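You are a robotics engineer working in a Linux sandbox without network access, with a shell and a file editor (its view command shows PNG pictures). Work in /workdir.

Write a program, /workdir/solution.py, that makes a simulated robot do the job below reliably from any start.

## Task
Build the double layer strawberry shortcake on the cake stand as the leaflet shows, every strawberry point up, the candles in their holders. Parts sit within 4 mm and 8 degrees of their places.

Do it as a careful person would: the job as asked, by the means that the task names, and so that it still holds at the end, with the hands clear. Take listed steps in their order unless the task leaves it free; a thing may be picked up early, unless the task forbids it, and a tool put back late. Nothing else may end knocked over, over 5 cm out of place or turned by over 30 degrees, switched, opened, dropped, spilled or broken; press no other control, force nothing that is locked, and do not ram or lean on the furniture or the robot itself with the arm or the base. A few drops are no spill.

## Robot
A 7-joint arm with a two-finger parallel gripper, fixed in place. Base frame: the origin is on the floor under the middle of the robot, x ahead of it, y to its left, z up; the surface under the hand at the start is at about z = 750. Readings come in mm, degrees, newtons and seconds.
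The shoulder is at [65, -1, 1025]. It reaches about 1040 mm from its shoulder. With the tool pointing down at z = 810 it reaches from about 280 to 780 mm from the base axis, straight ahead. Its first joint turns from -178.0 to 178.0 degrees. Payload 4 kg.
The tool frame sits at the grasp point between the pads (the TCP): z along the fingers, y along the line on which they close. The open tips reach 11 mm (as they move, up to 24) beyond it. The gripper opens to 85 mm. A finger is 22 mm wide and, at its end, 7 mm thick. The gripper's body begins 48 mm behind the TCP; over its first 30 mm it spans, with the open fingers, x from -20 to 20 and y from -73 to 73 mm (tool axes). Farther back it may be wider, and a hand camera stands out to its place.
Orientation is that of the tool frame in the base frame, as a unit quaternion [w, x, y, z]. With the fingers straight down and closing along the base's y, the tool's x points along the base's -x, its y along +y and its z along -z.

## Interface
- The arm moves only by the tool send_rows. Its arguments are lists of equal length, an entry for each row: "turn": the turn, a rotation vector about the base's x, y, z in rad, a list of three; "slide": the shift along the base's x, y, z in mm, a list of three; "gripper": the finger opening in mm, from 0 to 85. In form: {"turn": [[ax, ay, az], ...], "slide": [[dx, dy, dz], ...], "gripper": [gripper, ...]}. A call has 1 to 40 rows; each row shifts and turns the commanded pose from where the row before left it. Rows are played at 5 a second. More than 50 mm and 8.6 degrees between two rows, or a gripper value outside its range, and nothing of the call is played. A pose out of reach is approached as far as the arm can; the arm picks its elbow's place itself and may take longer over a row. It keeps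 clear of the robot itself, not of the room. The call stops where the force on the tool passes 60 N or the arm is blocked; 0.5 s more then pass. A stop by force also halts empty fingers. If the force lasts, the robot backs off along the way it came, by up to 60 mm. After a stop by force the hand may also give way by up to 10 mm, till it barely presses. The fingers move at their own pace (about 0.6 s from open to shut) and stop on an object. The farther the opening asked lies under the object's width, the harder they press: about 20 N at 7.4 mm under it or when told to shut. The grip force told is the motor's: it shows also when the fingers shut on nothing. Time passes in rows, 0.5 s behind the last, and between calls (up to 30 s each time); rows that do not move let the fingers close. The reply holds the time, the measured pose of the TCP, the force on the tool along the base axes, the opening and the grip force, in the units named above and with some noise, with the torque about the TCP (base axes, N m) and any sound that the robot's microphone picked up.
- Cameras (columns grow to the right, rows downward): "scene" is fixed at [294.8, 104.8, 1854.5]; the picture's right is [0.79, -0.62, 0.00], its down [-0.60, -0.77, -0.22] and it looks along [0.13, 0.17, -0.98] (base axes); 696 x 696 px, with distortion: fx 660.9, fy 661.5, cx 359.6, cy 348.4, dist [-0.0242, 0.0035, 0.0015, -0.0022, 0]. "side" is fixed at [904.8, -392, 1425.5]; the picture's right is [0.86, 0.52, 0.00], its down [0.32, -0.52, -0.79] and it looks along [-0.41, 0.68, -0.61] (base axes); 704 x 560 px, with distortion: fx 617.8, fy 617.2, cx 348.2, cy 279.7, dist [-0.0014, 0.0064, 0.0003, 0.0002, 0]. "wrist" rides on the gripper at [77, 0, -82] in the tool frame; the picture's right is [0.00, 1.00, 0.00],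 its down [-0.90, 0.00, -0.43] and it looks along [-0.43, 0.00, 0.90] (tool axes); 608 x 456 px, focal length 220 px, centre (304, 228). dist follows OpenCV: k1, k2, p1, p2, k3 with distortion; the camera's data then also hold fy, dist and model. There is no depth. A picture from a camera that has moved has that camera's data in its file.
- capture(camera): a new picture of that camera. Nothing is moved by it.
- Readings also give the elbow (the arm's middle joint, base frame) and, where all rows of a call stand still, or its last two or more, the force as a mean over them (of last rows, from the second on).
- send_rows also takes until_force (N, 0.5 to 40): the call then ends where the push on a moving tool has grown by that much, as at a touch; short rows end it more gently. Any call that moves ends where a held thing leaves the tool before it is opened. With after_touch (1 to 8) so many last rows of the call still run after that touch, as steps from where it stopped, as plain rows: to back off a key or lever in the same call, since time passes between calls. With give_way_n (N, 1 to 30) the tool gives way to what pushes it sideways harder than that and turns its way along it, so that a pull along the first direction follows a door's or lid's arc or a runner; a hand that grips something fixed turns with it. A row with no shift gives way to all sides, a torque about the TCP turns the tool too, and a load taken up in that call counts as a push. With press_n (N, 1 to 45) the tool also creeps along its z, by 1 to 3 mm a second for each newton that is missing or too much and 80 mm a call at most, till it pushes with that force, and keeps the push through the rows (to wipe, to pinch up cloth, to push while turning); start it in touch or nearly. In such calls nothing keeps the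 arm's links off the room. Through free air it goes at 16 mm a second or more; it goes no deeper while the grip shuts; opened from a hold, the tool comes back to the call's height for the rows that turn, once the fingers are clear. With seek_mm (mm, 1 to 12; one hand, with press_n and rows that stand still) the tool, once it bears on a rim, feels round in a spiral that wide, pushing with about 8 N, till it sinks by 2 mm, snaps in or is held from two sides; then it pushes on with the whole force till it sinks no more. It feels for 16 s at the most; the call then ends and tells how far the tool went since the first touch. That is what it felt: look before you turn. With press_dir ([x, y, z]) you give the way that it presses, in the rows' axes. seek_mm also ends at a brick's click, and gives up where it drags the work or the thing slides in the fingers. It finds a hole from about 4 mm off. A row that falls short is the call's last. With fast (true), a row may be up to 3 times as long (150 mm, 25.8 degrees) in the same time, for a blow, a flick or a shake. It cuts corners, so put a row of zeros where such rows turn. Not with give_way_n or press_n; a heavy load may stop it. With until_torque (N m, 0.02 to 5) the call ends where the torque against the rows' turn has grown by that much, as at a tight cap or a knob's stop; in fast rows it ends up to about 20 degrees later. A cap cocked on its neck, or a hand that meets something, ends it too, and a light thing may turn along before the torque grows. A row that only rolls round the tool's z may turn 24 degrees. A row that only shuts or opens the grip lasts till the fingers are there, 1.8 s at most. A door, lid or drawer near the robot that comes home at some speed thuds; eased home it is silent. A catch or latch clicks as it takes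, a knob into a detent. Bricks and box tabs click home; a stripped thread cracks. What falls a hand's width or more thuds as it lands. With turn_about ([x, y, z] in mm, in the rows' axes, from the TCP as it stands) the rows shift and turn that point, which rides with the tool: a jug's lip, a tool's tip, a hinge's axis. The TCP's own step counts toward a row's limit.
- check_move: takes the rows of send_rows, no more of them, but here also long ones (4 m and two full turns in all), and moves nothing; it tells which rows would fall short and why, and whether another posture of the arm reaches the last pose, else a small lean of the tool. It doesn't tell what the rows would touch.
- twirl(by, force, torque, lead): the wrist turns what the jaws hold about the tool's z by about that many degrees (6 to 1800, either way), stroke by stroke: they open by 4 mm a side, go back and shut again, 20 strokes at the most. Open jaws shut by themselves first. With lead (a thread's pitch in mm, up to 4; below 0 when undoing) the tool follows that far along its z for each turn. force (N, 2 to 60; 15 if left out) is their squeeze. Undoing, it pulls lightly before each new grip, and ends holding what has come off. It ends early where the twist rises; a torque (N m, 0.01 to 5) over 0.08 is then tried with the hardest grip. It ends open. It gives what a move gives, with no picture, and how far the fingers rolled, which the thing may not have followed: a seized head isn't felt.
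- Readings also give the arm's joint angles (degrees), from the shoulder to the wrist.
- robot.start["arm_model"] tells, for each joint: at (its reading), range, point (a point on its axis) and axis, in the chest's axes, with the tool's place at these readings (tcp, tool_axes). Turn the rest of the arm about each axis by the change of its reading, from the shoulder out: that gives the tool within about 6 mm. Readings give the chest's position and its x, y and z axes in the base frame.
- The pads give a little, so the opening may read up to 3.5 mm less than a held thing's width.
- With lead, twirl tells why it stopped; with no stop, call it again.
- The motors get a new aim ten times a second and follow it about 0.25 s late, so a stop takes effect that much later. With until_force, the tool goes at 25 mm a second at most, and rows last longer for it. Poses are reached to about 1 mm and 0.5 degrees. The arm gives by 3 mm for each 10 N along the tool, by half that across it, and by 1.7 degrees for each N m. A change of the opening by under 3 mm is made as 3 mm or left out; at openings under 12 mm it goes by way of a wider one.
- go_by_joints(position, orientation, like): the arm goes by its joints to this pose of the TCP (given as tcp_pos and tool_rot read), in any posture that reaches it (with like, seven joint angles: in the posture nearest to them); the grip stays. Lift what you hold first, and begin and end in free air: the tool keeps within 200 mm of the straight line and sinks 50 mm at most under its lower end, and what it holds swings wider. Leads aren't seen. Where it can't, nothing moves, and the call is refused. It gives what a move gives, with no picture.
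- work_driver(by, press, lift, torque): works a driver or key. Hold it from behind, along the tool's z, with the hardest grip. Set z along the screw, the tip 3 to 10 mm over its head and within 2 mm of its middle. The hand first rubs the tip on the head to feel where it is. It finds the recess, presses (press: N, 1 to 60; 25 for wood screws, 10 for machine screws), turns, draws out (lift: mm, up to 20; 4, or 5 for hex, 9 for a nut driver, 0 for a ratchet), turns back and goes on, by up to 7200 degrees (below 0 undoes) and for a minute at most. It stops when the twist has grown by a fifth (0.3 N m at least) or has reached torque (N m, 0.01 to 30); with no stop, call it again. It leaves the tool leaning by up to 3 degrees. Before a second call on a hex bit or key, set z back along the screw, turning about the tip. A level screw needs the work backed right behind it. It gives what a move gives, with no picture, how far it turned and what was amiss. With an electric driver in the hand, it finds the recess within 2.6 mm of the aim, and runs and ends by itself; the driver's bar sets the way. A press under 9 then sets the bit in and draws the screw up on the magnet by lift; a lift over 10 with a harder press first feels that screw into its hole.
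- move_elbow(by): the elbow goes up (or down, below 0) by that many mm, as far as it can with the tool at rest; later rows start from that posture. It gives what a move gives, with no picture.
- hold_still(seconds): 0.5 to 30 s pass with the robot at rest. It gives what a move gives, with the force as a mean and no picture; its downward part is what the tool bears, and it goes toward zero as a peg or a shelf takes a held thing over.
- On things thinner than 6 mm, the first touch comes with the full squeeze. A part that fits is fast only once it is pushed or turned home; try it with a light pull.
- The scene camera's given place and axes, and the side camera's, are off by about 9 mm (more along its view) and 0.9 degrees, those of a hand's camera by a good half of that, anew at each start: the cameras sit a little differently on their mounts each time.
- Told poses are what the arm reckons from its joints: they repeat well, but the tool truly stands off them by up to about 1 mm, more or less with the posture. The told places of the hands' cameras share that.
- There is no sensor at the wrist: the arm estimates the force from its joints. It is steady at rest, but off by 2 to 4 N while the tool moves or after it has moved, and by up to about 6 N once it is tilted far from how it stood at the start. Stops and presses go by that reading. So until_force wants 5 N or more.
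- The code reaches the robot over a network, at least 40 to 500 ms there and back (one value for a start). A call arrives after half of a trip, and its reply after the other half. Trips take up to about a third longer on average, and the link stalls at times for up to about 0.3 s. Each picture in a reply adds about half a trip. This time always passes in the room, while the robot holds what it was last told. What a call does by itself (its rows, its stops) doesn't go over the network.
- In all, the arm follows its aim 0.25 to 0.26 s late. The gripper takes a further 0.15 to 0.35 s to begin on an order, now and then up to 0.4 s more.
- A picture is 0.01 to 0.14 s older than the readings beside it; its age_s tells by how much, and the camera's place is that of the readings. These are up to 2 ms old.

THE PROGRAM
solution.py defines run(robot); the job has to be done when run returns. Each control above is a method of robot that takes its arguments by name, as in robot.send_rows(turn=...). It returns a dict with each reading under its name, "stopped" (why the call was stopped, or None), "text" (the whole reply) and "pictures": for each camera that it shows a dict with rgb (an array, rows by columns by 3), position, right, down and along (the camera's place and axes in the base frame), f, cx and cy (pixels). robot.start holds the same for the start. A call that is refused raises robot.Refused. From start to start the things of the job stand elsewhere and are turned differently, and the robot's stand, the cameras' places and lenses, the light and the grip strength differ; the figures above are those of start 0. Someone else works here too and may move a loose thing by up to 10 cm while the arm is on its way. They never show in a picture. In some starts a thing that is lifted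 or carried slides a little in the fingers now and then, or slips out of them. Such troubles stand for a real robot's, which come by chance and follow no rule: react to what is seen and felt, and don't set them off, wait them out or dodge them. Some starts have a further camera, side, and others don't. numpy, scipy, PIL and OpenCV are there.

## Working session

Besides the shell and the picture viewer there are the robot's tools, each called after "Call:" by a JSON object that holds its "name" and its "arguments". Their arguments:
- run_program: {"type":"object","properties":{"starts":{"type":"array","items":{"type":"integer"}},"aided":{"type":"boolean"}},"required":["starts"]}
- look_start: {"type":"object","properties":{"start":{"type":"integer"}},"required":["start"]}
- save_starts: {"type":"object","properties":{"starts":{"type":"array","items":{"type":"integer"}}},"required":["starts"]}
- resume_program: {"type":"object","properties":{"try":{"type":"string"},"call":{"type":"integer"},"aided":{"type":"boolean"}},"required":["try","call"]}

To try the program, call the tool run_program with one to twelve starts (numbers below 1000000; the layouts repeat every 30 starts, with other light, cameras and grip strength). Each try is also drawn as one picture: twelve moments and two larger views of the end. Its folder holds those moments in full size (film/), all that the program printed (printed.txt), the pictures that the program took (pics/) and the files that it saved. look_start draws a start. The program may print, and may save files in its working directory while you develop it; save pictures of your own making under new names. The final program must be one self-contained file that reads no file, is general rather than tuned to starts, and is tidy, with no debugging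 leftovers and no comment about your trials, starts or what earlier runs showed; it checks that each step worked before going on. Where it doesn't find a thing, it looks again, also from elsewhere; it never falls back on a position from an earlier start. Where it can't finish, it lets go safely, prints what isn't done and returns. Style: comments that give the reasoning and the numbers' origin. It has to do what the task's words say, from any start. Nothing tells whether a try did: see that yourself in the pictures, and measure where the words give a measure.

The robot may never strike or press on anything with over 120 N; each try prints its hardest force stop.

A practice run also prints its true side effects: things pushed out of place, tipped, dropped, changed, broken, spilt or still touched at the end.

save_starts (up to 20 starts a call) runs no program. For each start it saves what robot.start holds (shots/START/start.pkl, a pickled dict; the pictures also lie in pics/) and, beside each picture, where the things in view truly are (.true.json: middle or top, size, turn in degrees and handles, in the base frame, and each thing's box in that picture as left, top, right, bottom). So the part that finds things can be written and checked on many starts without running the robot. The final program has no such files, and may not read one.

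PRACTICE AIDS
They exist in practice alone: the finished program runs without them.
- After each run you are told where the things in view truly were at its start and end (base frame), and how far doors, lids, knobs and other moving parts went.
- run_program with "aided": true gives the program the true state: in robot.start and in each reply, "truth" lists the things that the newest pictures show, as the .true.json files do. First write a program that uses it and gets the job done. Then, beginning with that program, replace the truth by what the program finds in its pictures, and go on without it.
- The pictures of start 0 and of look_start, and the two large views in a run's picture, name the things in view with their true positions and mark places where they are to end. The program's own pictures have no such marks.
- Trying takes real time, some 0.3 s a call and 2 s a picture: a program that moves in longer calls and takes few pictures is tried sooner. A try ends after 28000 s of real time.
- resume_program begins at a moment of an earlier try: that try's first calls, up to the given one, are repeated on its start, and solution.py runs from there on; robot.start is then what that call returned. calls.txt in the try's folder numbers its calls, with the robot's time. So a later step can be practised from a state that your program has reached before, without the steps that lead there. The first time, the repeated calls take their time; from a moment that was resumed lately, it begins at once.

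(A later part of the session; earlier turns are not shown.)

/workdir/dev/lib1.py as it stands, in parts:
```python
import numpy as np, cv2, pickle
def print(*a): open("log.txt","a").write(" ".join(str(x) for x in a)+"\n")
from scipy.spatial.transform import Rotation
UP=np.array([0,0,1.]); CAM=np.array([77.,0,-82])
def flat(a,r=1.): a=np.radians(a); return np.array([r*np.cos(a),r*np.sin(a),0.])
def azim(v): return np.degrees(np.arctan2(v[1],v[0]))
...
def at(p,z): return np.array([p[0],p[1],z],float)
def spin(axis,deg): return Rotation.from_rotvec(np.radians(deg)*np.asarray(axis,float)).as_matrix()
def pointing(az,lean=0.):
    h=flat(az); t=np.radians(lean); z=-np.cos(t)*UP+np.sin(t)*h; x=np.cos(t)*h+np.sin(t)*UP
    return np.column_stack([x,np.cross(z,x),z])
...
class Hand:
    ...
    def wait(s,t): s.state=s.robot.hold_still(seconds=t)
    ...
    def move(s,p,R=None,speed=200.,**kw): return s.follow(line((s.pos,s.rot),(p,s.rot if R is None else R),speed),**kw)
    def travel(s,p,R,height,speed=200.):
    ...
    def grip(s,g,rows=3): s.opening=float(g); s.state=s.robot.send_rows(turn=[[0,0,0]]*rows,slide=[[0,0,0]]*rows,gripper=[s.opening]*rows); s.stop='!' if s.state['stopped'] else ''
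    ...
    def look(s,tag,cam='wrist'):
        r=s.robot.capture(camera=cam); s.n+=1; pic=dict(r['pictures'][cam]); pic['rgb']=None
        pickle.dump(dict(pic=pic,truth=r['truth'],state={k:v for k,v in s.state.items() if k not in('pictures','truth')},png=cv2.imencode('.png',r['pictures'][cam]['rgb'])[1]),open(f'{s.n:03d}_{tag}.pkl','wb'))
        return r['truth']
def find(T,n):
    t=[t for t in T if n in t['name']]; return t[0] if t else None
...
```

Call:
{"name": "run_program", "arguments": {"starts": [13,11,5], "aided": true}}

```text
start 13: the program crashed; ended at 76 s after 47 calls; force stops 0; side effects: cake berry1 broken; picture: runs/020_start13/film.png
truly, at the start (base frame, mm): cake stand middle [547.0, 365.0, 777.0], turned -45.0 degrees; bottom sponge layer middle [363.0, 584.0, 825.0], turned -35.0 degrees; top sponge layer middle [767.0, 181.0, 816.0], turned -35.0 degrees; hulled strawberry middle [298.0, 349.0, 777.0], turned -45.0 degrees; hulled strawberry middle [319.0, 421.0, 777.0], turned 2.0 degrees; hulled strawberry middle [244.0, 397.0, 777.0], turned 49.0 degrees; hulled strawberry middle [268.0, 471.0, 777.0], turned 96.0 degrees; hulled strawberry middle [196.0, 451.0, 777.0], turned 143.0 degrees; hulled strawberry middle [212.0, 518.0, 777.0], turned -170.0 degrees; hulled strawberry middle [148.0, 504.0, 777.0], turned -123.0 degrees; hulled strawberry middle [530.0, 114.0, 777.0], turned -76.0 degrees; hulled strawberry middle [600.0, 133.0, 777.0], turned -29.0 degrees; hulled strawberry middle [585.0, 67.0, 777.0], turned 18.0 degrees; hulled strawberry middle [650.0, 81.0, 777.0], turned 65.0 degrees; hulled strawberry middle [633.0, 14.0, 777.0], turned 112.0 degrees; hulled strawberry middle [705.0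, 34.0, 777.0], turned 159.0 degrees
truly, at the end (base frame, mm): cake stand middle [547.0, 365.0, 777.0], turned -45.0 degrees; bottom sponge layer middle [363.0, 584.0, 825.0], turned -35.0 degrees; top sponge layer middle [767.0, 181.0, 816.0], turned -35.0 degrees; hulled strawberry middle [298.0, 349.0, 777.0], turned -45.0 degrees; hulled strawberry middle [319.0, 421.0, 777.0], turned 2.0 degrees; hulled strawberry middle [244.0, 397.0, 777.0], turned 49.0 degrees; hulled strawberry middle [268.0, 471.0, 777.0], turned 96.0 degrees; hulled strawberry middle [196.0, 451.0, 777.0], turned 143.0 degrees; hulled strawberry middle [212.0, 518.0, 777.0], turned -170.0 degrees; hulled strawberry middle [148.0, 504.0, 777.0], turned -123.0 degrees; hulled strawberry middle [530.0, 114.0, 777.0], turned -76.0 degrees; hulled strawberry middle [600.0, 133.0, 777.0], turned -29.0 degrees; hulled strawberry middle [585.0, 67.0, 777.0], turned 18.0 degrees; hulled strawberry middle [650.0, 81.0, 777.0], turned 65.0 degrees; hulled strawberry middle [633.0, 14.0, 777.0], turned 112.0 degrees; hulled strawberry middle [705.0, 34.0, 777.0], turned 159.0 degrees
Traceback (most recent call last):
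  File "solution.py", line 82, in run
    print(pat,*o,sep=' | ')
    ~~~~~^^^^^^^^^^^^^^^^^^
TypeError: print() got an unexpected keyword argument 'sep'

start 11: the program crashed; ended at 78 s after 47 calls; force stops 0; side effects: cake berry1 broken; picture: runs/020_start11/film.png
truly, at the start (base frame, mm): cake stand middle [547.0, 365.0, 777.0], turned -45.0 degrees; bottom sponge layer middle [363.0, 584.0, 825.0], turned -35.0 degrees; top sponge layer middle [767.0, 181.0, 816.0], turned -35.0 degrees; hulled strawberry middle [298.0, 349.0, 777.0], turned -45.0 degrees; hulled strawberry middle [319.0, 421.0, 777.0], turned 2.0 degrees; hulled strawberry middle [244.0, 397.0, 777.0], turned 49.0 degrees; hulled strawberry middle [268.0, 471.0, 777.0], turned 96.0 degrees; hulled strawberry middle [197.0, 451.0, 777.0], turned 143.0 degrees; hulled strawberry middle [212.0, 518.0, 777.0], turned -170.0 degrees; hulled strawberry middle [148.0, 504.0, 777.0], turned -123.0 degrees; hulled strawberry middle [530.0, 114.0, 777.0], turned -76.0 degrees; hulled strawberry middle [600.0, 133.0, 777.0], turned -29.0 degrees; hulled strawberry middle [585.0, 67.0, 777.0], turned 18.0 degrees; hulled strawberry middle [650.0, 81.0, 777.0], turned 65.0 degrees; hulled strawberry middle [633.0, 14.0, 777.0], turned 112.0 degrees; hulled strawberry middle [705.0, 34.0, 777.0], turned 159.0 degrees
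truly, at the end (base frame, mm): cake stand middle [547.0, 365.0, 777.0], turned -45.0 degrees; bottom sponge layer middle [363.0, 584.0, 825.0], turned -35.0 degrees; top sponge layer middle [767.0, 181.0, 816.0], turned -35.0 degrees; hulled strawberry middle [297.0, 349.0, 777.0], turned -45.0 degrees; hulled strawberry middle [319.0, 421.0, 777.0], turned 2.0 degrees; hulled strawberry middle [244.0, 397.0, 777.0], turned 49.0 degrees; hulled strawberry middle [268.0, 471.0, 777.0], turned 96.0 degrees; hulled strawberry middle [197.0, 451.0, 777.0], turned 143.0 degrees; hulled strawberry middle [212.0, 518.0, 777.0], turned -170.0 degrees; hulled strawberry middle [148.0, 504.0, 777.0], turned -123.0 degrees; hulled strawberry middle [530.0, 114.0, 777.0], turned -76.0 degrees; hulled strawberry middle [600.0, 133.0, 777.0], turned -29.0 degrees; hulled strawberry middle [585.0, 67.0, 777.0], turned 18.0 degrees; hulled strawberry middle [650.0, 81.0, 777.0], turned 65.0 degrees; hulled strawberry middle [633.0, 14.0, 777.0], turned 112.0 degrees; hulled strawberry middle [705.0, 34.0, 777.0], turned 159.0 degrees
Traceback (most recent call last):
  File "solution.py", line 82, in run
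    print(pat,*o,sep=' | ')
    ~~~~~^^^^^^^^^^^^^^^^^^
TypeError: print() got an unexpected keyword argument 'sep'

start 5: the program crashed; ended at 70 s after 47 calls; force stops 0; side effects: none; picture: runs/020_start5/film.png
truly, at the start (base frame, mm): cake stand middle [539.0, 379.0, 777.0], turned -45.0 degrees; bottom sponge layer middle [355.0, 598.0, 825.0], turned -35.0 degrees; top sponge layer middle [758.0, 195.0, 816.0], turned -35.0 degrees; hulled strawberry middle [289.0, 363.0, 777.0], turned -45.0 degrees; hulled strawberry middle [311.0, 435.0, 777.0], turned 2.0 degrees; hulled strawberry middle [236.0, 411.0, 777.0], turned 49.0 degrees; hulled strawberry middle [259.0, 485.0, 777.0], turned 96.0 degrees; hulled strawberry middle [188.0, 465.0, 777.0], turned 143.0 degrees; hulled strawberry middle [204.0, 532.0, 777.0], turned -170.0 degrees; hulled strawberry middle [139.0, 518.0, 777.0], turned -123.0 degrees; hulled strawberry middle [521.0, 128.0, 777.0], turned -76.0 degrees; hulled strawberry middle [591.0, 147.0, 777.0], turned -29.0 degrees; hulled strawberry middle [576.0, 81.0, 777.0], turned 18.0 degrees; hulled strawberry middle [641.0, 95.0, 777.0], turned 65.0 degrees; hulled strawberry middle [625.0, 28.0, 777.0], turned 112.0 degrees; hulled strawberry middle [696.0, 48.0, 777.0], turned 159.0 degrees
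truly, at the end (base frame, mm): cake stand middle [539.0, 379.0, 777.0], turned -45.0 degrees; bottom sponge layer middle [355.0, 598.0, 825.0], turned -35.0 degrees; top sponge layer middle [758.0, 195.0, 816.0], turned -35.0 degrees; hulled strawberry middle [288.0, 364.0, 777.0], turned -46.0 degrees; hulled strawberry middle [311.0, 435.0, 777.0], turned 2.0 degrees; hulled strawberry middle [236.0, 411.0, 777.0], turned 49.0 degrees; hulled strawberry middle [259.0, 485.0, 777.0], turned 96.0 degrees; hulled strawberry middle [188.0, 465.0, 777.0], turned 143.0 degrees; hulled strawberry middle [204.0, 532.0, 777.0], turned -170.0 degrees; hulled strawberry middle [139.0, 518.0, 777.0], turned -123.0 degrees; hulled strawberry middle [521.0, 128.0, 777.0], turned -76.0 degrees; hulled strawberry middle [591.0, 147.0, 777.0], turned -29.0 degrees; hulled strawberry middle [576.0, 81.0, 777.0], turned 18.0 degrees; hulled strawberry middle [641.0, 95.0, 777.0], turned 65.0 degrees; hulled strawberry middle [625.0, 28.0, 777.0], turned 112.0 degrees; hulled strawberry middle [696.0, 48.0, 777.0], turned 159.0 degrees
Traceback (most recent call last):
  File "solution.py", line 82, in run
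    print(pat,*o,sep=' | ')
    ~~~~~^^^^^^^^^^^^^^^^^^
TypeError: print() got an unexpected keyword argument 'sep'
```

```bash
cd /workdir; cat runs/020_start*/log.txt; sed -i 's/def print(\*a): open("log.txt","a").write(" ".join/def print(*a,sep=" "): open("log.txt","a").write(sep.join/' dev/lib1.py; head -2 dev/lib1.py; sed -n 14,47p runs/020_start13/calls.txt | tr '\n' ';'; cat dev/lib1.py dev/t20.py > solution.py
```

```text
shut 0.0/33.7
45:44.4/0.0 32.5:32.3/0.1 29.5:29.7/0.1 26.5:26.4/0.1 45:45.5/0.0 26.5:26.4/0.0 45:45.5/0.1 29.5:29.7/0.1 26.5:26.4/0.0 45:45.5/0.1 50:50.4/0.1 47:47.5/0.0
shut 0.0/33.4
45:44.8/0.1 32.5:32.7/0.1 29.5:30.0/0.0 26.5:27.0/0.0 45:44.8/0.0 26.5:27.0/0.1 45:44.8/0.1 29.5:30.0/0.0 26.5:27.0/0.0 45:44.8/0.0 50:50.2/0.0 47:46.7/0.2
shut 0.0/17.0
45:44.7/0.1 32.5:32.7/0.1 29.5:29.7/0.0 26.5:26.4/0.1 45:44.7/0.0 26.5:26.4/0.0 45:45.6/0.0 29.5:29.7/0.1 26.5:26.4/0.0 45:45.6/0.2 50:50.7/0.1 47:47.7/0.2
import numpy as np, cv2, pickle
def print(*a,sep=" "): open("log.txt","a").write(sep.join(str(x) for x in a)+"\n")
14 27.5 s send_rows;15 29.0 s send_rows;16 32.5 s send_rows;17 34.1 s send_rows;18 35.3 s send_rows;19 36.8 s send_rows;20 38.2 s send_rows;21 39.6 s hold_still;22 41.0 s send_rows;23 42.4 s send_rows;24 43.9 s send_rows;25 45.3 s send_rows;26 46.6 s hold_still;27 48.0 s send_rows;28 49.4 s send_rows;29 50.8 s send_rows;30 52.3 s send_rows;31 53.6 s hold_still;32 55.0 s send_rows;33 56.4 s send_rows;34 57.8 s send_rows;35 59.3 s send_rows;36 60.6 s hold_still;37 62.0 s send_rows;38 63.3 s send_rows;39 64.8 s send_rows;40 66.3 s send_rows;41 67.5 s hold_still;42 69.1 s send_rows;43 70.5 s send_rows;44 72.0 s send_rows;45 73.4 s send_rows;46 74.7 s hold_still;47 76.2 s send_rows;
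```

Call:
{"name": "run_program", "arguments": {"starts": [13,11], "aided": true}}

```text
start 13: the program ran to its end; ended at 514 s after 287 calls; force stops 0; side effects: cake berry1 broken; cake berry2 broken; picture: runs/021_start13/film.png
truly, at the start (base frame, mm): cake stand middle [547.0, 365.0, 777.0], turned -45.0 degrees; bottom sponge layer middle [363.0, 584.0, 825.0], turned -35.0 degrees; top sponge layer middle [767.0, 181.0, 816.0], turned -35.0 degrees; hulled strawberry middle [298.0, 349.0, 777.0], turned -45.0 degrees; hulled strawberry middle [319.0, 421.0, 777.0], turned 2.0 degrees; hulled strawberry middle [244.0, 397.0, 777.0], turned 49.0 degrees; hulled strawberry middle [268.0, 471.0, 777.0], turned 96.0 degrees; hulled strawberry middle [196.0, 451.0, 777.0], turned 143.0 degrees; hulled strawberry middle [212.0, 518.0, 777.0], turned -170.0 degrees; hulled strawberry middle [148.0, 504.0, 777.0], turned -123.0 degrees; hulled strawberry middle [530.0, 114.0, 777.0], turned -76.0 degrees; hulled strawberry middle [600.0, 133.0, 777.0], turned -29.0 degrees; hulled strawberry middle [585.0, 67.0, 777.0], turned 18.0 degrees; hulled strawberry middle [650.0, 81.0, 777.0], turned 65.0 degrees; hulled strawberry middle [633.0, 14.0, 777.0], turned 112.0 degrees; hulled strawberry middle [705.0, 34.0, 777.0], turned 159.0 degrees
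truly, at the end (base frame, mm): cake stand middle [547.0, 365.0, 777.0], turned -45.0 degrees; bottom sponge layer middle [363.0, 584.0, 825.0], turned -35.0 degrees; top sponge layer middle [751.0, 174.0, 816.0], turned -26.0 degrees; hulled strawberry middle [298.0, 349.0, 777.0], turned -45.0 degrees; hulled strawberry middle [319.0, 421.0, 777.0], turned 2.0 degrees; hulled strawberry middle [244.0, 397.0, 777.0], turned 48.0 degrees; hulled strawberry middle [268.0, 471.0, 777.0], turned 96.0 degrees; hulled strawberry middle [196.0, 451.0, 777.0], turned 142.0 degrees; hulled strawberry middle [213.0, 518.0, 777.0], turned -170.0 degrees; hulled strawberry middle [148.0, 504.0, 777.0], turned -123.0 degrees; hulled strawberry middle [530.0, 114.0, 777.0], turned -76.0 degrees; hulled strawberry middle [600.0, 133.0, 777.0], turned -29.0 degrees; hulled strawberry middle [585.0, 67.0, 777.0], turned 18.0 degrees; hulled strawberry middle [650.0, 81.0, 777.0], turned 65.0 degrees; hulled strawberry middle [633.0, 14.0, 777.0], turned 112.0 degrees; hulled strawberry middle [705.0, 34.0, 777.0], turned 159.0 degrees

start 11: the program ran to its end; ended at 509 s after 282 calls; force stops 0; side effects: cake upper broken; cake berry1 broken; cake berry2 broken; cake berry4 broken; cake berry5 broken; picture: runs/021_start11/film.png
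truly, at the start (base frame, mm): cake stand middle [547.0, 365.0, 777.0], turned -45.0 degrees; bottom sponge layer middle [363.0, 584.0, 825.0], turned -35.0 degrees; top sponge layer middle [767.0, 181.0, 816.0], turned -35.0 degrees; hulled strawberry middle [298.0, 349.0, 777.0], turned -45.0 degrees; hulled strawberry middle [319.0, 421.0, 777.0], turned 2.0 degrees; hulled strawberry middle [244.0, 397.0, 777.0], turned 49.0 degrees; hulled strawberry middle [268.0, 471.0, 777.0], turned 96.0 degrees; hulled strawberry middle [197.0, 451.0, 777.0], turned 143.0 degrees; hulled strawberry middle [212.0, 518.0, 777.0], turned -170.0 degrees; hulled strawberry middle [148.0, 504.0, 777.0], turned -123.0 degrees; hulled strawberry middle [530.0, 114.0, 777.0], turned -76.0 degrees; hulled strawberry middle [600.0, 133.0, 777.0], turned -29.0 degrees; hulled strawberry middle [585.0, 67.0, 777.0], turned 18.0 degrees; hulled strawberry middle [650.0, 81.0, 777.0], turned 65.0 degrees; hulled strawberry middle [633.0, 14.0, 777.0], turned 112.0 degrees; hulled strawberry middle [705.0, 34.0, 777.0], turned 159.0 degrees
truly, at the end (base frame, mm): cake stand middle [547.0, 365.0, 777.0], turned -45.0 degrees; bottom sponge layer middle [364.0, 584.0, 825.0], turned -35.0 degrees; top sponge layer middle [751.0, 176.0, 816.0], turned -29.0 degrees; hulled strawberry middle [298.0, 348.0, 777.0], turned -45.0 degrees; hulled strawberry middle [319.0, 421.0, 777.0], turned 2.0 degrees; hulled strawberry middle [244.0, 397.0, 777.0], turned 48.0 degrees; hulled strawberry middle [268.0, 471.0, 777.0], turned 96.0 degrees; hulled strawberry middle [197.0, 451.0, 777.0], turned 143.0 degrees; hulled strawberry middle [213.0, 518.0, 777.0], turned -170.0 degrees; hulled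 strawberry middle [148.0, 504.0, 777.0], turned -123.0 degrees; hulled strawberry middle [530.0, 114.0, 777.0], turned -76.0 degrees; hulled strawberry middle [600.0, 133.0, 777.0], turned -29.0 degrees; hulled strawberry middle [585.0, 67.0, 777.0], turned 18.0 degrees; hulled strawberry middle [650.0, 81.0, 777.0], turned 65.0 degrees; hulled strawberry middle [633.0, 14.0, 777.0], turned 112.0 degrees; hulled strawberry middle [705.0, 34.0, 777.0], turned 159.0 degrees
```

```bash
cd /workdir; cat runs/021_start*/log.txt
```

```text
shut 0.0/33.7
45:44.4/0.0 32.5:32.3/0.1 29.5:29.7/0.1 26.5:26.4/0.1 45:45.5/0.0 26.5:26.4/0.0 45:45.5/0.1 29.5:29.7/0.1 26.5:26.4/0.0 45:45.5/0.1 50:50.4/0.1 47:47.5/0.0
(32.5, 29.5, 26.5) | 27.5/2.6 27.5/2.5 | 27.3/3.6 27.3/3.8 | 22.4/19.3 26.8/0.0 | 26.8/0.1 26.8/0.0 | 26.8/0.0 26.8/0.1 | 26.4/0.1 26.4/0.0
(29.5, 26.5) | 23.1/0.1 26.8/0.1 | 26.8/0.0 26.8/0.1 | 26.8/0.0 26.8/0.1 | 26.8/0.0 26.8/0.0 | 26.8/0.1 26.8/0.1 | 26.8/0.0 26.8/0.0
(26.5,) | 27.5/1.9 27.5/1.5 | 27.3/2.6 27.3/2.5 | 27.5/1.6 27.5/1.3 | 27.3/2.3 27.3/2.6 | 27.5/1.1 27.5/1.5 | 27.3/3.0 27.3/2.6
(29, 26) | 27.3/2.9 27.3/3.1 | 27.3/3.8 27.3/3.9 | 27.3/3.2 27.3/3.7 | 27.3/3.7 27.3/3.2 | 27.3/3.8 27.3/3.7 | 22.9/23.3 25.5/0.1
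(28.5, 25.5) | 22.0/22.6 26.0/0.0 | 25.3/0.0 25.3/0.1 | 26.0/0.1 26.0/0.0 | 26.0/0.1 26.0/0.1 | 26.0/0.1 26.0/0.0 | 26.0/0.0 26.0/0.1
top ([767.0, 181.0, 816.0], -35.0, 0)
65.5: 66.0/0.2 66.0/0.0 66.0/0.0 | 62.5: 62.7/0.0 62.7/0.0 62.7/0.1 | 59.5: 59.6/3.6 59.2/2.8 59.6/3.3 | 56.5: 54.8/30.2 56.3/4.0 56.3/2.8 | 53.5: 63.1/0.1! 56.3/10.1 55.2/15.2
pinched t269 [777.7, 179.8, 853.0] F [0.1, -0.4, 0.0] g 53.5 w 55.2 gf 15.2
rolled ([747.0, 180.0, 833.0], -33.0, 20) [-24.   3.  39.] t274 [742.9, 182.9, 878.5] F [1.2, -0.5, -2.3] g 53.5 w 53.7 gf 4.1
  STOP stopped in row 2: the held thing left the too 52.4 0.2
lifted ([750.0, 179.0, 816.0], -31.0, 0) [-40.   4.  63.] t277 [743.1, 183.1, 890.3] F [0.3, -0.9, 2.8] g 53.5 w 52.4 gf 0.2
waited ([750.0, 179.0, 816.0], -31.0, 0) [-40.   4.  63.] t288 [743.1, 183.0, 890.1] F [0.3, -1.0, 3.0] g 53.5 w 52.4 gf 0.0
  SHORT [777.5 180.4 857.5] [777.75976531 180.05864251 852.54240149] [19.8, 62.4, 13.4, 39.0, -8.0, 68.4, -17.3]
back ([751.0, 179.0, 810.0], -31.0, 1) [-35.   3.  41.] t296 [777.5, 180.4, 857.5] F [-3.5, 0.3, 7.2] g 53.5 w 52.8 gf 1.2
  SHORT [777.9 179.4 886.8] [777.75976531 180.05864251 892.54240149] [19.4, 60.6, 13.2, 37.4, -8.0, 71.0, -17.1]
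([751.0, 179.0, 816.0], -31.0, 0)
65.5: 65.6/0.2 65.6/0.1 65.6/0.2 | 62.5: 62.5/0.1 62.5/0.1 62.5/0.1 | 59.5: 59.6/0.8 59.6/0.3 59.6/0.8 | 56.5: 66.0/0.8 64.5/2.9 58.1/9.8 | 53.5: 54.3/3.2! 53.9/2.4 54.3/1.7 | 50.5: 50.4/34.0 50.8/3.4 50.8/10.7
pinched t349 [761.9, 179.2, 853.5] F [-0.3, 0.0, 0.7] g 50.5 w 50.8 gf 10.7
  STOP stopped in row 5: the held thing left the too 53.2 19.1
  STOP stopped in row 5: the held thing left the too 51.3 0.1
rolled ([752.0, 178.0, 816.0], -31.0, 0) [-20.   1.  65.] t356 [727.4, 179.9, 879.8] F [0.3, -3.4, 2.1] g 50.5 w 51.3 gf 0.0
back ([752.0, 178.0, 810.0], -31.0, 1) [-18.   1.  43.] t361 [760.8, 178.7, 856.3] F [-2.5, 0.6, 5.4] g 50.5 w 51.7 gf 0.8
  SHORT [762.7 178.3 887.7] [761.79922084 178.8114989  892.54240149] [19.1, 57.6, 11.2, 43.7, -7.1, 67.9, -12.9]
([752.0, 178.0, 816.0], -31.0, 0)
64.0: 64.5/0.1 64.5/0.1 64.5/0.0 | 61.0: 61.2/0.0 61.2/0.0 61.2/0.0 | 58.0: 58.1/0.0 58.1/0.0 58.1/0.0 | 55.0: 52.4/29.5 56.1/1.9 56.1/2.1 | 52.0: 52.4/8.7 52.4/5.2 51.7/2.6 | 49.0: 58.7/0.0! 58.7/0.0 54.3/19.5
pinched t413 [762.7, 178.2, 853.3] F [-0.2, 0.7, 3.0] g 49.0 w 54.3 gf 19.5
  STOP stopped in row 7: the held thing left the too 49.3 0.0
rolled ([750.0, 178.0, 816.0], -30.0, 0) [-22.  -0.  64.] t419 [728.2, 178.1, 879.8] F [-0.5, 0.1, 3.6] g 49.0 w 49.3 gf 0.0
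  SHORT [761.9 178.5 857.1] [762.79922084 177.8114989  852.54240149] [19.4, 58.8, 10.9, 46.7, -6.8, 63.6, -13.3]
back ([751.0, 178.0, 810.0], -30.0, 1) [-20.   1.  44.] t424 [761.9, 178.5, 857.1] F [-5.0, 0.5, 5.9] g 49.0 w 49.5 gf 0.9
  SHORT [764.2 177.3 887.5] [762.79922084 177.8114989  892.54240149] [19.0, 57.7, 10.9, 43.4, -6.6, 67.9, -13.2]
([751.0, 177.0, 816.0], -30.0, 0)
65.5: 65.1/0.1 65.1/0.0 65.1/0.0 | 62.5: 62.5/0.0 62.5/0.0 62.5/0.1 | 59.5: 59.2/0.1 59.2/0.1 59.2/0.2 | 56.5: 56.8/1.4 56.8/2.0 56.8/2.5 | 53.5: 63.6/0.0 53.2/2.7 53.2/2.2 | 50.5: 54.8/19.4! 60.5/0.2 60.7/1.9 | 47.5: 47.3/26.8 49.3/14.2 51.7/14.9
pinched t483 [761.3, 177.7, 852.4] F [-0.3, 1.0, 1.5] g 47.5 w 51.7 gf 14.9
  STOP stopped in row 6: the held thing left the too 50.4 20.1
  STOP stopped in row 3: the held thing left the too 38.1 0.1
rolled ([750.0, 176.0, 816.0], -30.0, 0) [-21.   1.  65.] t489 [726.8, 176.8, 880.0] F [0.4, -0.3, 1.7] g 47.5 w 48.0 gf 0.0
  SHORT [761.2 177.5 857. ] [761.80086586 177.         852.54240149] [19.1, 58.5, 10.1, 47.5, -5.9, 62.8, -12.6]
back ([751.0, 176.0, 809.0], -29.0, 1) [-20.   1.  45.] t494 [761.2, 177.5, 857.0] F [-5.7, -0.3, 7.7] g 47.5 w 48.4 gf 0.5
  SHORT [762.2 177.5 885.6] [761.80086586 177.         892.54240149] [18.5, 57.3, 9.7, 44.4, -6.1, 67.1, -12.3]
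([751.0, 176.0, 816.0], -29.0, 0)
shut 0.0/33.4
45:44.8/0.1 32.5:32.7/0.1 29.5:30.0/0.0 26.5:27.0/0.0 45:44.8/0.0 26.5:27.0/0.1 45:44.8/0.1 29.5:30.0/0.0 26.5:27.0/0.0 45:44.8/0.0 50:50.2/0.0 47:46.7/0.2
(32.5, 29.5, 26.5) | 23.2/22.2 27.0/0.0 | 27.0/0.0 27.0/0.0 | 27.0/0.0 27.0/0.0 | 27.0/0.0 27.0/0.1 | 27.0/0.1 27.0/0.1 | 27.0/0.0 27.0/0.2
(29.5, 26.5) | 26.2/5.8 26.2/6.3 | 23.2/23.2 27.0/0.1 | 27.0/0.1 27.0/0.0 | 27.0/0.0 27.0/0.1 | 27.0/0.1 27.0/0.0 | 27.0/0.1 27.0/0.0
(26.5,) | 27.7/1.1 27.7/1.6 | 27.4/2.3 27.4/2.8 | 27.4/1.6 27.4/1.7 | 27.4/2.2 27.4/2.4 | 27.4/1.2 27.4/1.4 | 27.4/2.6 27.4/2.5
(29, 26) | 27.4/3.7 27.4/3.2 | 27.4/2.9 27.4/4.0 | 27.4/4.0 27.4/3.1 | 27.4/3.6 27.4/4.2 | 27.4/4.7 27.4/4.3 | 27.4/4.2 27.4/4.2
(28.5, 25.5) | 26.2/3.1 27.0/3.3 | 26.2/3.4 26.2/3.7 | 26.2/3.7 26.2/3.2 | 26.2/4.2 26.2/3.7 | 26.2/4.0 26.2/3.1 | 26.2/4.4 26.2/3.5
top ([767.0, 181.0, 816.0], -35.0, 0)
65.5: 66.1/0.0 66.1/0.1 66.1/0.1 | 62.5: 63.1/0.0 63.1/0.1 63.1/0.1 | 59.5: 59.3/7.3 60.0/1.7 60.4/2.1 | 56.5: 57.8/6.1 56.6/2.3 56.6/2.3 | 53.5: 54.3/5.9 53.6/3.6 53.6/3.5
pinched t260 [777.6, 180.0, 852.9] F [0.1, 0.9, 0.2] g 53.5 w 53.6 gf 3.5
  STOP stopped in row 10: the held thing left the to 54.0 3.4
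rolled ([755.0, 178.0, 816.0], -34.0, 0) [-30.   5.  59.] t266 [742.7, 183.6, 881.1] F [0.6, -0.4, 0.4] g 53.5 w 52.8 gf 0.1
back ([756.0, 178.0, 813.0], -33.0, 1) [-29.   4.  37.] t271 [776.7, 180.0, 855.4] F [-4.3, 2.0, 4.2] g 53.5 w 53.2 gf 0.9
  SHORT [779.1 178.4 888.3] [777.75976531 180.05864251 892.54240149] [19.4, 61.2, 14.6, 35.9, -9.6, 72.5, -16.3]
([756.0, 177.0, 816.0], -34.0, 0)
65.5: 66.1/0.1 66.1/0.1 66.1/0.0 | 62.5: 62.7/0.0 62.7/0.1 62.7/0.1 | 59.5: 60.4/1.8 60.4/2.1 60.4/2.1 | 56.5: 57.8/5.8 59.3/8.8 57.4/3.5 | 53.5: 55.1/6.9 54.0/2.9 54.0/3.4 | 50.5: 52.1/7.5 51.3/5.6 51.3/4.8
pinched t321 [766.9, 175.6, 853.1] F [-0.6, 1.1, -0.3] g 50.5 w 51.3 gf 4.8
rolled ([740.0, 178.0, 839.0], -36.0, 27) [-18.  -0.  36.] t326 [732.2, 178.5, 878.3] F [-1.2, -0.4, -2.5] g 50.5 w 51.3 gf 5.0
lifted ([739.0, 178.0, 852.0], -36.0, 27) [-18.   1.  35.] t328 [731.9, 179.2, 891.2] F [-1.1, -1.7, -2.7] g 50.5 w 51.3 gf 4.6
waited ([739.0, 178.0, 852.0], -36.0, 27) [-18.   1.  35.] t339 [731.8, 179.1, 890.9] F [-1.2, -1.7, -2.7] g 50.5 w 51.3 gf 5.1
back ([754.0, 176.0, 816.0], -33.0, 0) [-20.   1.  36.] t346 [765.9, 175.8, 855.2] F [-0.7, 1.3, 2.4] g 50.5 w 51.3 gf 4.6
([754.0, 176.0, 816.0], -33.0, 0)
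64.0: 64.2/0.1 64.2/0.1 64.2/0.1 | 61.0: 61.6/2.0 61.6/1.9 61.6/1.8 | 58.0: 58.9/4.9 58.5/2.8 58.5/2.8 | 55.0: 55.9/6.9 55.1/3.0 55.1/3.1 | 52.0: 53.6/5.3 53.2/3.8 53.2/4.1 | 49.0: 50.9/10.4 50.5/5.3 50.5/5.1
pinched t396 [765.1, 175.6, 853.2] F [-0.9, 0.3, 0.1] g 49.0 w 50.5 gf 5.1
rolled ([738.0, 175.0, 840.0], -34.0, 28) [-18.   1.  36.] t400 [730.2, 176.6, 879.1] F [-1.0, -0.7, -3.9] g 49.0 w 50.5 gf 4.6
lifted ([738.0, 176.0, 852.0], -34.0, 28) [-18.   1.  36.] t403 [730.2, 177.2, 891.5] F [-0.7, -0.5, -4.7] g 49.0 w 50.5 gf 5.0
waited ([738.0, 176.0, 852.0], -34.0, 27) [-18.   1.  36.] t414 [730.2, 177.1, 891.3] F [-0.6, -0.4, -4.8] g 49.0 w 50.5 gf 4.8
  SHORT [764.3 175.3 856.7] [764.78606365 175.43472636 852.54240149] [20.1, 59.4, 13.1, 45.8, -8.1, 64.3, -14.7]
back ([752.0, 175.0, 816.0], -29.0, 0) [-20.   1.  37.] t421 [764.3, 175.3, 856.7] F [-4.1, -0.6, 3.2] g 49.0 w 50.9 gf 6.8
([752.0, 175.0, 816.0], -29.0, 0)
65.5: 65.4/0.0 65.4/0.0 65.4/0.0 | 62.5: 62.3/0.0 62.3/0.0 62.3/0.0 | 59.5: 60.0/1.9 60.0/2.3 60.0/2.4 | 56.5: 57.8/5.9 56.2/2.6 56.2/2.4 | 53.5: 54.3/4.8 54.0/1.8 54.0/2.0 | 50.5: 52.1/6.7 51.3/5.3 51.3/5.4 | 47.5: 49.8/10.3 48.6/6.2 48.6/6.3
pinched t476 [762.9, 175.2, 853.0] F [-0.4, 0.5, 1.5] g 47.5 w 48.6 gf 6.3
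rolled ([737.0, 174.0, 841.0], -32.0, 29) [-17.   1.  36.] t480 [728.0, 174.4, 879.7] F [-0.4, 1.0, -3.5] g 47.5 w 48.6 gf 5.8
lifted ([737.0, 175.0, 853.0], -31.0, 29) [-17.  -0.  36.] t482 [728.3, 174.7, 891.3] F [-1.0, 1.1, -4.1] g 47.5 w 48.6 gf 6.0
waited ([737.0, 175.0, 853.0], -31.0, 29) [-16.  -0.  36.] t494 [728.3, 174.7, 891.2] F [-1.0, 1.1, -4.1] g 47.5 w 48.6 gf 5.9
back ([751.0, 174.0, 816.0], -26.0, 0) [-19.   1.  36.] t501 [761.7, 174.6, 855.4] F [-1.1, 1.8, 1.1] g 47.5 w 48.6 gf 6.7
([751.0, 174.0, 816.0], -26.0, 0)
```

```bash
cd /workdir; cat > dev/t21.py <<'E'
def run(robot):
    H=Hand(robot)
    r=robot.check_move(turn=[[0,0,0]],slide=[[0,0,1]],gripper=[85]); print(list(r.keys()),r['text'])
    def order(g,mv):
        t0=H.state['time']; H.state=robot.send_rows(turn=[[0,0,0]],slide=[[0,0,mv]],gripper=[g]); o=[f"{g}: {H.state['time']-t0:.1f} {H.wf}"]
        for k in range(2): H.wait(.5); o.append(H.wf)
        print(*o,sep='  ')
    s=2
    for rep in range(2):
        for g in (62.5,59.5,56.5,53.5,50.5,47.5,45,29.5,26.5,45,26.5,45,26.5,45,25,45,25,72): order(g,s); s=-s
    for g in (62.5,59.5,56.5,53.5,50.5,47.5,45,29.5,26.5,45,26.5,45,26.5,45,25,45,25,72): order(g,0)
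E
cat dev/lib1.py dev/t21.py > solution.py; for s in 2 3 4 5 6 7 11 13; do echo $s $(grep -c STOP runs/019_start$s/log.txt) $(grep -A3 "^top (" runs/019_start$s/log.txt | head -4 | grep -c STOP); done
```

```text
2 2 1
3 1 0
4 7 2
5 0 0
6 0 0
7 3 2
11 3 2
13 3 1
```

Call:
{"name": "run_program", "arguments": {"starts": [13], "aided": true}}

```text
start 13: the program ran to its end; ended at 219 s after 163 calls; force stops 0; side effects: none; picture: runs/022_start13/film.png
truly, at the start (base frame, mm): cake stand middle [547.0, 365.0, 777.0], turned -45.0 degrees; bottom sponge layer middle [363.0, 584.0, 825.0], turned -35.0 degrees; top sponge layer middle [767.0, 181.0, 816.0], turned -35.0 degrees; hulled strawberry middle [298.0, 349.0, 777.0], turned -45.0 degrees; hulled strawberry middle [319.0, 421.0, 777.0], turned 2.0 degrees; hulled strawberry middle [244.0, 397.0, 777.0], turned 49.0 degrees; hulled strawberry middle [268.0, 471.0, 777.0], turned 96.0 degrees; hulled strawberry middle [196.0, 451.0, 777.0], turned 143.0 degrees; hulled strawberry middle [212.0, 518.0, 777.0], turned -170.0 degrees; hulled strawberry middle [148.0, 504.0, 777.0], turned -123.0 degrees; hulled strawberry middle [530.0, 114.0, 777.0], turned -76.0 degrees; hulled strawberry middle [600.0, 133.0, 777.0], turned -29.0 degrees; hulled strawberry middle [585.0, 67.0, 777.0], turned 18.0 degrees; hulled strawberry middle [650.0, 81.0, 777.0], turned 65.0 degrees; hulled strawberry middle [633.0, 14.0, 777.0], turned 112.0 degrees; hulled strawberry middle [705.0, 34.0, 777.0], turned 159.0 degrees
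truly, at the end (base frame, mm): cake stand middle [547.0, 365.0, 777.0], turned -45.0 degrees; bottom sponge layer middle [363.0, 584.0, 825.0], turned -35.0 degrees; top sponge layer middle [767.0, 181.0, 816.0], turned -35.0 degrees; hulled strawberry middle [298.0, 349.0, 777.0], turned -45.0 degrees; hulled strawberry middle [319.0, 421.0, 777.0], turned 2.0 degrees; hulled strawberry middle [244.0, 397.0, 777.0], turned 49.0 degrees; hulled strawberry middle [268.0, 471.0, 777.0], turned 96.0 degrees; hulled strawberry middle [196.0, 451.0, 777.0], turned 143.0 degrees; hulled strawberry middle [212.0, 518.0, 777.0], turned -170.0 degrees; hulled strawberry middle [148.0, 504.0, 777.0], turned -123.0 degrees; hulled strawberry middle [530.0, 114.0, 777.0], turned -76.0 degrees; hulled strawberry middle [600.0, 133.0, 777.0], turned -29.0 degrees; hulled strawberry middle [585.0, 67.0, 777.0], turned 18.0 degrees; hulled strawberry middle [650.0, 81.0, 777.0], turned 65.0 degrees; hulled strawberry middle [633.0, 14.0, 777.0], turned 112.0 degrees; hulled strawberry middle [705.0, 34.0, 777.0], turned 159.0 degrees
```

```bash
cd /workdir; cat runs/022_start*/log.txt
```

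```text
['stopped', 'text', 'every row is in reach', 'truth', 'pictures'] every row is in reach
62.5: 1.2 62.3/0.1  62.3/0.0  62.3/0.1
59.5: 1.5 59.3/0.1  59.3/0.0  59.3/0.1
56.5: 1.5 55.9/0.0  55.9/0.0  55.9/0.0
53.5: 1.4 53.2/0.0  53.2/0.0  53.2/0.0
50.5: 1.5 50.2/0.1  50.2/0.1  50.2/0.2
47.5: 1.4 47.1/0.1  47.1/0.1  47.1/0.1
45: 1.5 44.1/0.1  44.1/0.0  44.1/0.0
29.5: 1.5 29.3/0.1  29.3/0.1  29.3/0.1
26.5: 1.5 25.8/0.0  25.8/0.0  25.8/0.0
45: 1.5 45.2/0.0  45.2/0.0  45.2/0.1
26.5: 1.5 25.8/0.0  25.8/0.0  25.8/0.0
45: 1.5 45.2/0.0  45.2/0.0  45.2/0.0
26.5: 1.5 25.8/0.0  25.8/0.1  25.8/0.0
45: 1.5 45.2/0.1  45.2/0.0  45.2/0.1
25: 1.6 25.1/0.1  25.1/0.2  25.1/0.1
45: 1.5 45.2/0.0  45.2/0.0  45.2/0.2
25: 1.5 25.1/0.0  25.1/0.0  25.1/0.0
72: 1.7 71.8/0.0  71.8/0.0  71.8/0.0
62.5: 1.5 62.7/0.1  62.7/0.0  62.7/0.1
59.5: 1.4 60.0/0.0  60.0/0.1  60.0/0.0
56.5: 1.6 56.6/0.0  56.6/0.0  56.6/0.1
53.5: 1.5 54.0/0.0  54.0/0.1  54.0/0.0
50.5: 1.4 50.9/0.0  50.9/0.1  50.9/0.2
47.5: 1.5 47.5/0.1  47.5/0.0  47.5/0.0
45: 1.4 44.8/0.0  44.8/0.1  44.8/0.1
29.5: 1.5 29.6/0.1  29.6/0.0  29.6/0.1
26.5: 1.5 27.0/0.1  27.0/0.0  27.0/0.1
45: 1.5 44.8/0.0  44.8/0.0  44.8/0.0
26.5: 1.5 27.0/0.1  27.0/0.0  27.0/0.1
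45: 1.5 44.8/0.0  44.8/0.1  44.8/0.1
26.5: 1.4 27.0/0.0  27.0/0.0  27.0/0.1
45: 1.5 44.8/0.0  44.8/0.1  44.8/0.0
25: 1.5 24.7/0.1  24.7/0.2  24.7/0.1
45: 1.5 44.8/0.0  44.8/0.1  44.8/0.0
25: 1.6 24.7/0.2  24.7/0.0  24.7/0.1
72: 1.7 72.6/0.0  72.6/0.0  72.6/0.1
62.5: 1.3 62.3/0.0  62.3/0.0  62.3/0.1
59.5: 1.5 59.3/0.1  59.3/0.1  59.3/0.0
56.5: 1.5 56.2/0.2  56.2/0.0  56.2/0.1
53.5: 1.5 53.2/0.0  53.2/0.0  53.2/0.1
50.5: 1.4 50.5/0.0  50.5/0.1  50.5/0.1
47.5: 1.5 47.1/0.1  47.1/0.1  47.1/0.0
45: 1.4 44.5/0.0  44.5/0.1  44.5/0.1
29.5: 1.4 29.3/0.1  29.3/0.0  29.3/0.0
26.5: 1.5 26.2/0.1  26.2/0.1  26.2/0.0
45: 1.4 45.2/0.0  45.2/0.1  45.2/0.1
26.5: 1.5 26.2/0.0  26.2/0.1  26.2/0.1
45: 1.4 45.2/0.1  45.2/0.1  45.2/0.0
26.5: 1.8 26.2/0.1  26.2/0.0  26.2/0.1
45: 1.4 45.2/0.0  45.2/0.1  45.2/0.1
25: 1.4 25.1/0.1  25.1/0.0  25.1/0.0
45: 1.3 45.2/0.0  45.2/0.0  45.2/0.0
25: 1.3 25.1/0.1  25.1/0.1  25.1/0.2
72: 1.7 73.0/0.0  73.0/0.1  73.0/0.1
```

```bash
cd /workdir; cat > dev/t22.py <<'E'
def run(robot):
    H=Hand(robot); T=robot.start['truth']; S=np.array(find(T,'stand')['centre']); board=762.; kit=find(T,'stand')['yaw']
    R=pointing(azim(S),5); p=at(S,1000)-R@CAM-flat(azim(S),60)
    q=Rotation.from_matrix(R).as_quat(); H.state=robot.go_by_joints(position=p.tolist(),orientation=[q[3],*q[:3]],like=[azim(S),20,0,90,0,70,0])
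    K=S+spin(UP,kit)@[-50,-185,0]; R=pointing(kit+90); H.opening=26.
    H.travel(at(K,board+65),R,900); H.grip(5,3); H.move(at(K,board+65+40)); H.move(at(S,board+65+25)); H.grip(40,2)
    H.travel(at(K,board+12+24),R,880); H.look('socket'); H.grip(0,4); w=H.state['width']; print('shut',H.wf)
    for step in (None,3,6):
        for u in (-.5,0,.4,.8,1.2,1.6,2,2.5,3,4):
            o=[]
            for rep in range(3):
                g=round(w+.6-u,1); H.grip(40,1); a=H.wf
                if step: H.grip(g+step,1); a=H.wf
                H.grip(g,1); a=a.split('/')[0]+'> '+H.wf; H.wait(1); o.append(a+' '+H.wf)
            print(step,g,*o,sep=' | ')
E
cat dev/lib1.py dev/t22.py > solution.py
```

```text
(no output)
```

Call:
{"name": "run_program", "arguments": {"starts": [13], "aided": true}}

```text
start 13: the program ran to its end; ended at 531 s after 339 calls; force stops 0; side effects: cake candle rest is still touched; picture: runs/023_start13/film.png
truly, at the start (base frame, mm): cake stand middle [547.0, 365.0, 777.0], turned -45.0 degrees; bottom sponge layer middle [363.0, 584.0, 825.0], turned -35.0 degrees; top sponge layer middle [767.0, 181.0, 816.0], turned -35.0 degrees; hulled strawberry middle [298.0, 349.0, 777.0], turned -45.0 degrees; hulled strawberry middle [319.0, 421.0, 777.0], turned 2.0 degrees; hulled strawberry middle [244.0, 397.0, 777.0], turned 49.0 degrees; hulled strawberry middle [268.0, 471.0, 777.0], turned 96.0 degrees; hulled strawberry middle [196.0, 451.0, 777.0], turned 143.0 degrees; hulled strawberry middle [212.0, 518.0, 777.0], turned -170.0 degrees; hulled strawberry middle [148.0, 504.0, 777.0], turned -123.0 degrees; hulled strawberry middle [530.0, 114.0, 777.0], turned -76.0 degrees; hulled strawberry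 middle [600.0, 133.0, 777.0], turned -29.0 degrees; hulled strawberry middle [585.0, 67.0, 777.0], turned 18.0 degrees; hulled strawberry middle [650.0, 81.0, 777.0], turned 65.0 degrees; hulled strawberry middle [633.0, 14.0, 777.0], turned 112.0 degrees; hulled strawberry middle [705.0, 34.0, 777.0], turned 159.0 degrees
truly, at the end (base frame, mm): cake stand middle [547.0, 365.0, 777.0], turned -45.0 degrees; bottom sponge layer middle [363.0, 584.0, 825.0], turned -35.0 degrees; top sponge layer middle [766.0, 181.0, 816.0], turned -35.0 degrees; hulled strawberry middle [298.0, 349.0, 777.0], turned -45.0 degrees; hulled strawberry middle [319.0, 421.0, 777.0], turned 2.0 degrees; hulled strawberry middle [244.0, 397.0, 777.0], turned 49.0 degrees; hulled strawberry middle [267.0, 471.0, 777.0], turned 96.0 degrees; hulled strawberry middle [196.0, 451.0, 777.0], turned 143.0 degrees; hulled strawberry middle [212.0, 518.0, 777.0], turned -170.0 degrees; hulled strawberry middle [148.0, 504.0, 777.0], turned -123.0 degrees; hulled strawberry middle [530.0, 114.0, 777.0], turned -76.0 degrees; hulled strawberry middle [600.0, 133.0, 777.0], turned -29.0 degrees; hulled strawberry middle [585.0, 67.0, 777.0], turned 18.0 degrees; hulled strawberry middle [650.0, 81.0, 777.0], turned 65.0 degrees; hulled strawberry middle [633.0, 14.0, 777.0], turned 112.0 degrees; hulled strawberry middle [705.0, 34.0, 777.0], turned 159.0 degrees
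```

```bash
cd /workdir; cat runs/023_start*/log.txt
```

```text
shut 17.9/40.0
None | 19.0 | 39.9> 18.6/0.0 18.6/0.0 | 39.9> 18.6/0.1 18.6/0.0 | 39.9> 18.6/0.1 18.6/0.0
None | 18.5 | 39.9> 18.6/0.0 18.6/0.0 | 39.9> 18.6/0.0 18.6/0.0 | 39.9> 18.6/0.0 18.6/0.0
None | 18.1 | 39.9> 17.9/0.7 17.9/0.0 | 39.9> 17.9/0.5 17.9/0.1 | 39.9> 17.9/0.2 17.9/0.1
None | 17.7 | 39.9> 17.9/0.1 17.9/0.0 | 39.9> 17.9/0.3 17.9/0.2 | 39.9> 17.9/0.0 17.9/0.1
None | 17.3 | 39.9> 17.9/2.6 17.9/2.7 | 39.5> 17.9/0.3 17.9/0.6 | 39.9> 17.9/2.5 17.9/3.2
None | 16.9 | 39.5> 17.9/4.2 17.9/4.1 | 39.5> 17.9/3.6 17.9/4.2 | 39.5> 17.9/3.8 17.9/3.9
None | 16.5 | 39.5> 17.9/3.6 17.9/4.1 | 39.5> 17.9/3.7 17.9/3.9 | 39.5> 17.9/3.6 17.9/3.9
None | 16.0 | 39.5> 17.9/7.3 17.9/7.5 | 40.3> 17.9/8.4 17.9/7.6 | 40.3> 17.9/8.7 17.9/8.1
None | 15.5 | 40.3> 17.9/8.4 17.9/7.9 | 40.3> 17.9/7.5 17.9/8.5 | 40.3> 17.9/8.1 17.9/7.7
None | 14.5 | 40.3> 17.9/12.5 17.9/12.0 | 40.3> 17.9/11.7 17.9/11.5 | 40.3> 17.9/11.8 17.9/12.0
3 | 19.0 | 22.4> 19.4/0.1 19.4/0.0 | 22.4> 19.4/0.1 19.4/0.1 | 22.4> 19.4/0.1 19.4/0.1
3 | 18.5 | 21.3> 18.2/0.0 18.2/0.0 | 21.3> 18.2/0.1 18.2/0.1 | 21.3> 18.2/0.0 18.2/0.0
3 | 18.1 | 21.3> 18.2/0.1 18.2/0.0 | 21.3> 18.2/0.1 18.2/0.1 | 21.3> 18.2/0.0 18.2/0.1
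3 | 17.7 | 20.5> 17.9/1.6 17.9/1.9 | 20.9> 17.9/0.0 17.9/0.0 | 20.9> 17.9/0.6 17.9/0.4
3 | 17.3 | 20.1> 17.9/3.6 17.9/3.3 | 20.9> 17.9/0.7 17.9/1.0 | 20.1> 17.9/3.1 17.9/2.7
3 | 16.9 | 19.8> 17.9/4.1 17.9/3.3 | 19.8> 17.9/4.1 17.9/3.8 | 19.8> 17.9/4.1 17.9/4.1
3 | 16.5 | 19.8> 17.9/4.1 17.9/4.4 | 19.8> 17.9/3.5 17.9/3.8 | 19.8> 17.9/4.5 17.9/4.1
3 | 16.0 | 18.6> 17.9/7.0 17.9/7.6 | 18.2> 17.9/7.7 17.9/7.5 | 19.8> 17.9/8.3 17.9/7.8
3 | 15.5 | 18.2> 17.9/7.8 17.9/8.0 | 18.2> 17.9/7.5 17.9/7.9 | 18.2> 17.9/7.3 17.9/7.8
3 | 14.5 | 17.9> 17.9/13.6 17.9/13.9 | 17.9> 17.9/14.4 17.9/14.3 | 17.9> 17.9/14.7 17.9/14.6
6 | 19.0 | 25.1> 19.4/0.1 19.4/0.1 | 25.1> 19.4/0.0 19.4/0.1 | 25.1> 19.4/0.1 19.4/0.0
6 | 18.5 | 24.3> 18.2/0.1 18.2/0.1 | 24.3> 18.2/0.0 18.2/0.2 | 24.3> 18.2/0.1 18.2/0.0
6 | 18.1 | 24.3> 18.2/0.1 18.2/0.0 | 24.3> 18.2/0.0 18.2/0.2 | 24.3> 18.2/0.0 18.2/0.2
6 | 17.7 | 23.2> 17.9/1.2 17.9/2.3 | 23.9> 17.9/0.4 17.9/0.1 | 23.9> 17.9/0.0 17.9/0.2
6 | 17.3 | 22.8> 17.9/2.8 17.9/3.5 | 23.6> 17.9/0.1 17.9/0.6 | 22.8> 17.9/2.9 17.9/3.4
6 | 16.9 | 22.8> 17.9/3.9 17.9/3.3 | 22.8> 17.9/4.4 17.9/4.1 | 22.8> 17.9/4.0 17.9/3.9
6 | 16.5 | 22.8> 17.9/4.2 17.9/3.8 | 22.8> 17.9/4.1 17.9/4.0 | 22.8> 17.9/4.1 17.9/3.9
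6 | 16.0 | 21.7> 17.9/7.7 17.9/7.6 | 21.7> 17.9/8.2 17.9/7.5 | 22.4> 17.9/7.9 17.9/8.5
6 | 15.5 | 21.7> 17.9/8.2 17.9/8.1 | 21.7> 17.9/7.5 17.9/8.4 | 21.7> 17.9/7.8 17.9/7.5
6 | 14.5 | 20.5> 17.9/15.8 17.9/15.5 | 20.5> 17.9/12.4 17.9/12.7 | 20.5> 17.9/12.0 17.9/12.4
```

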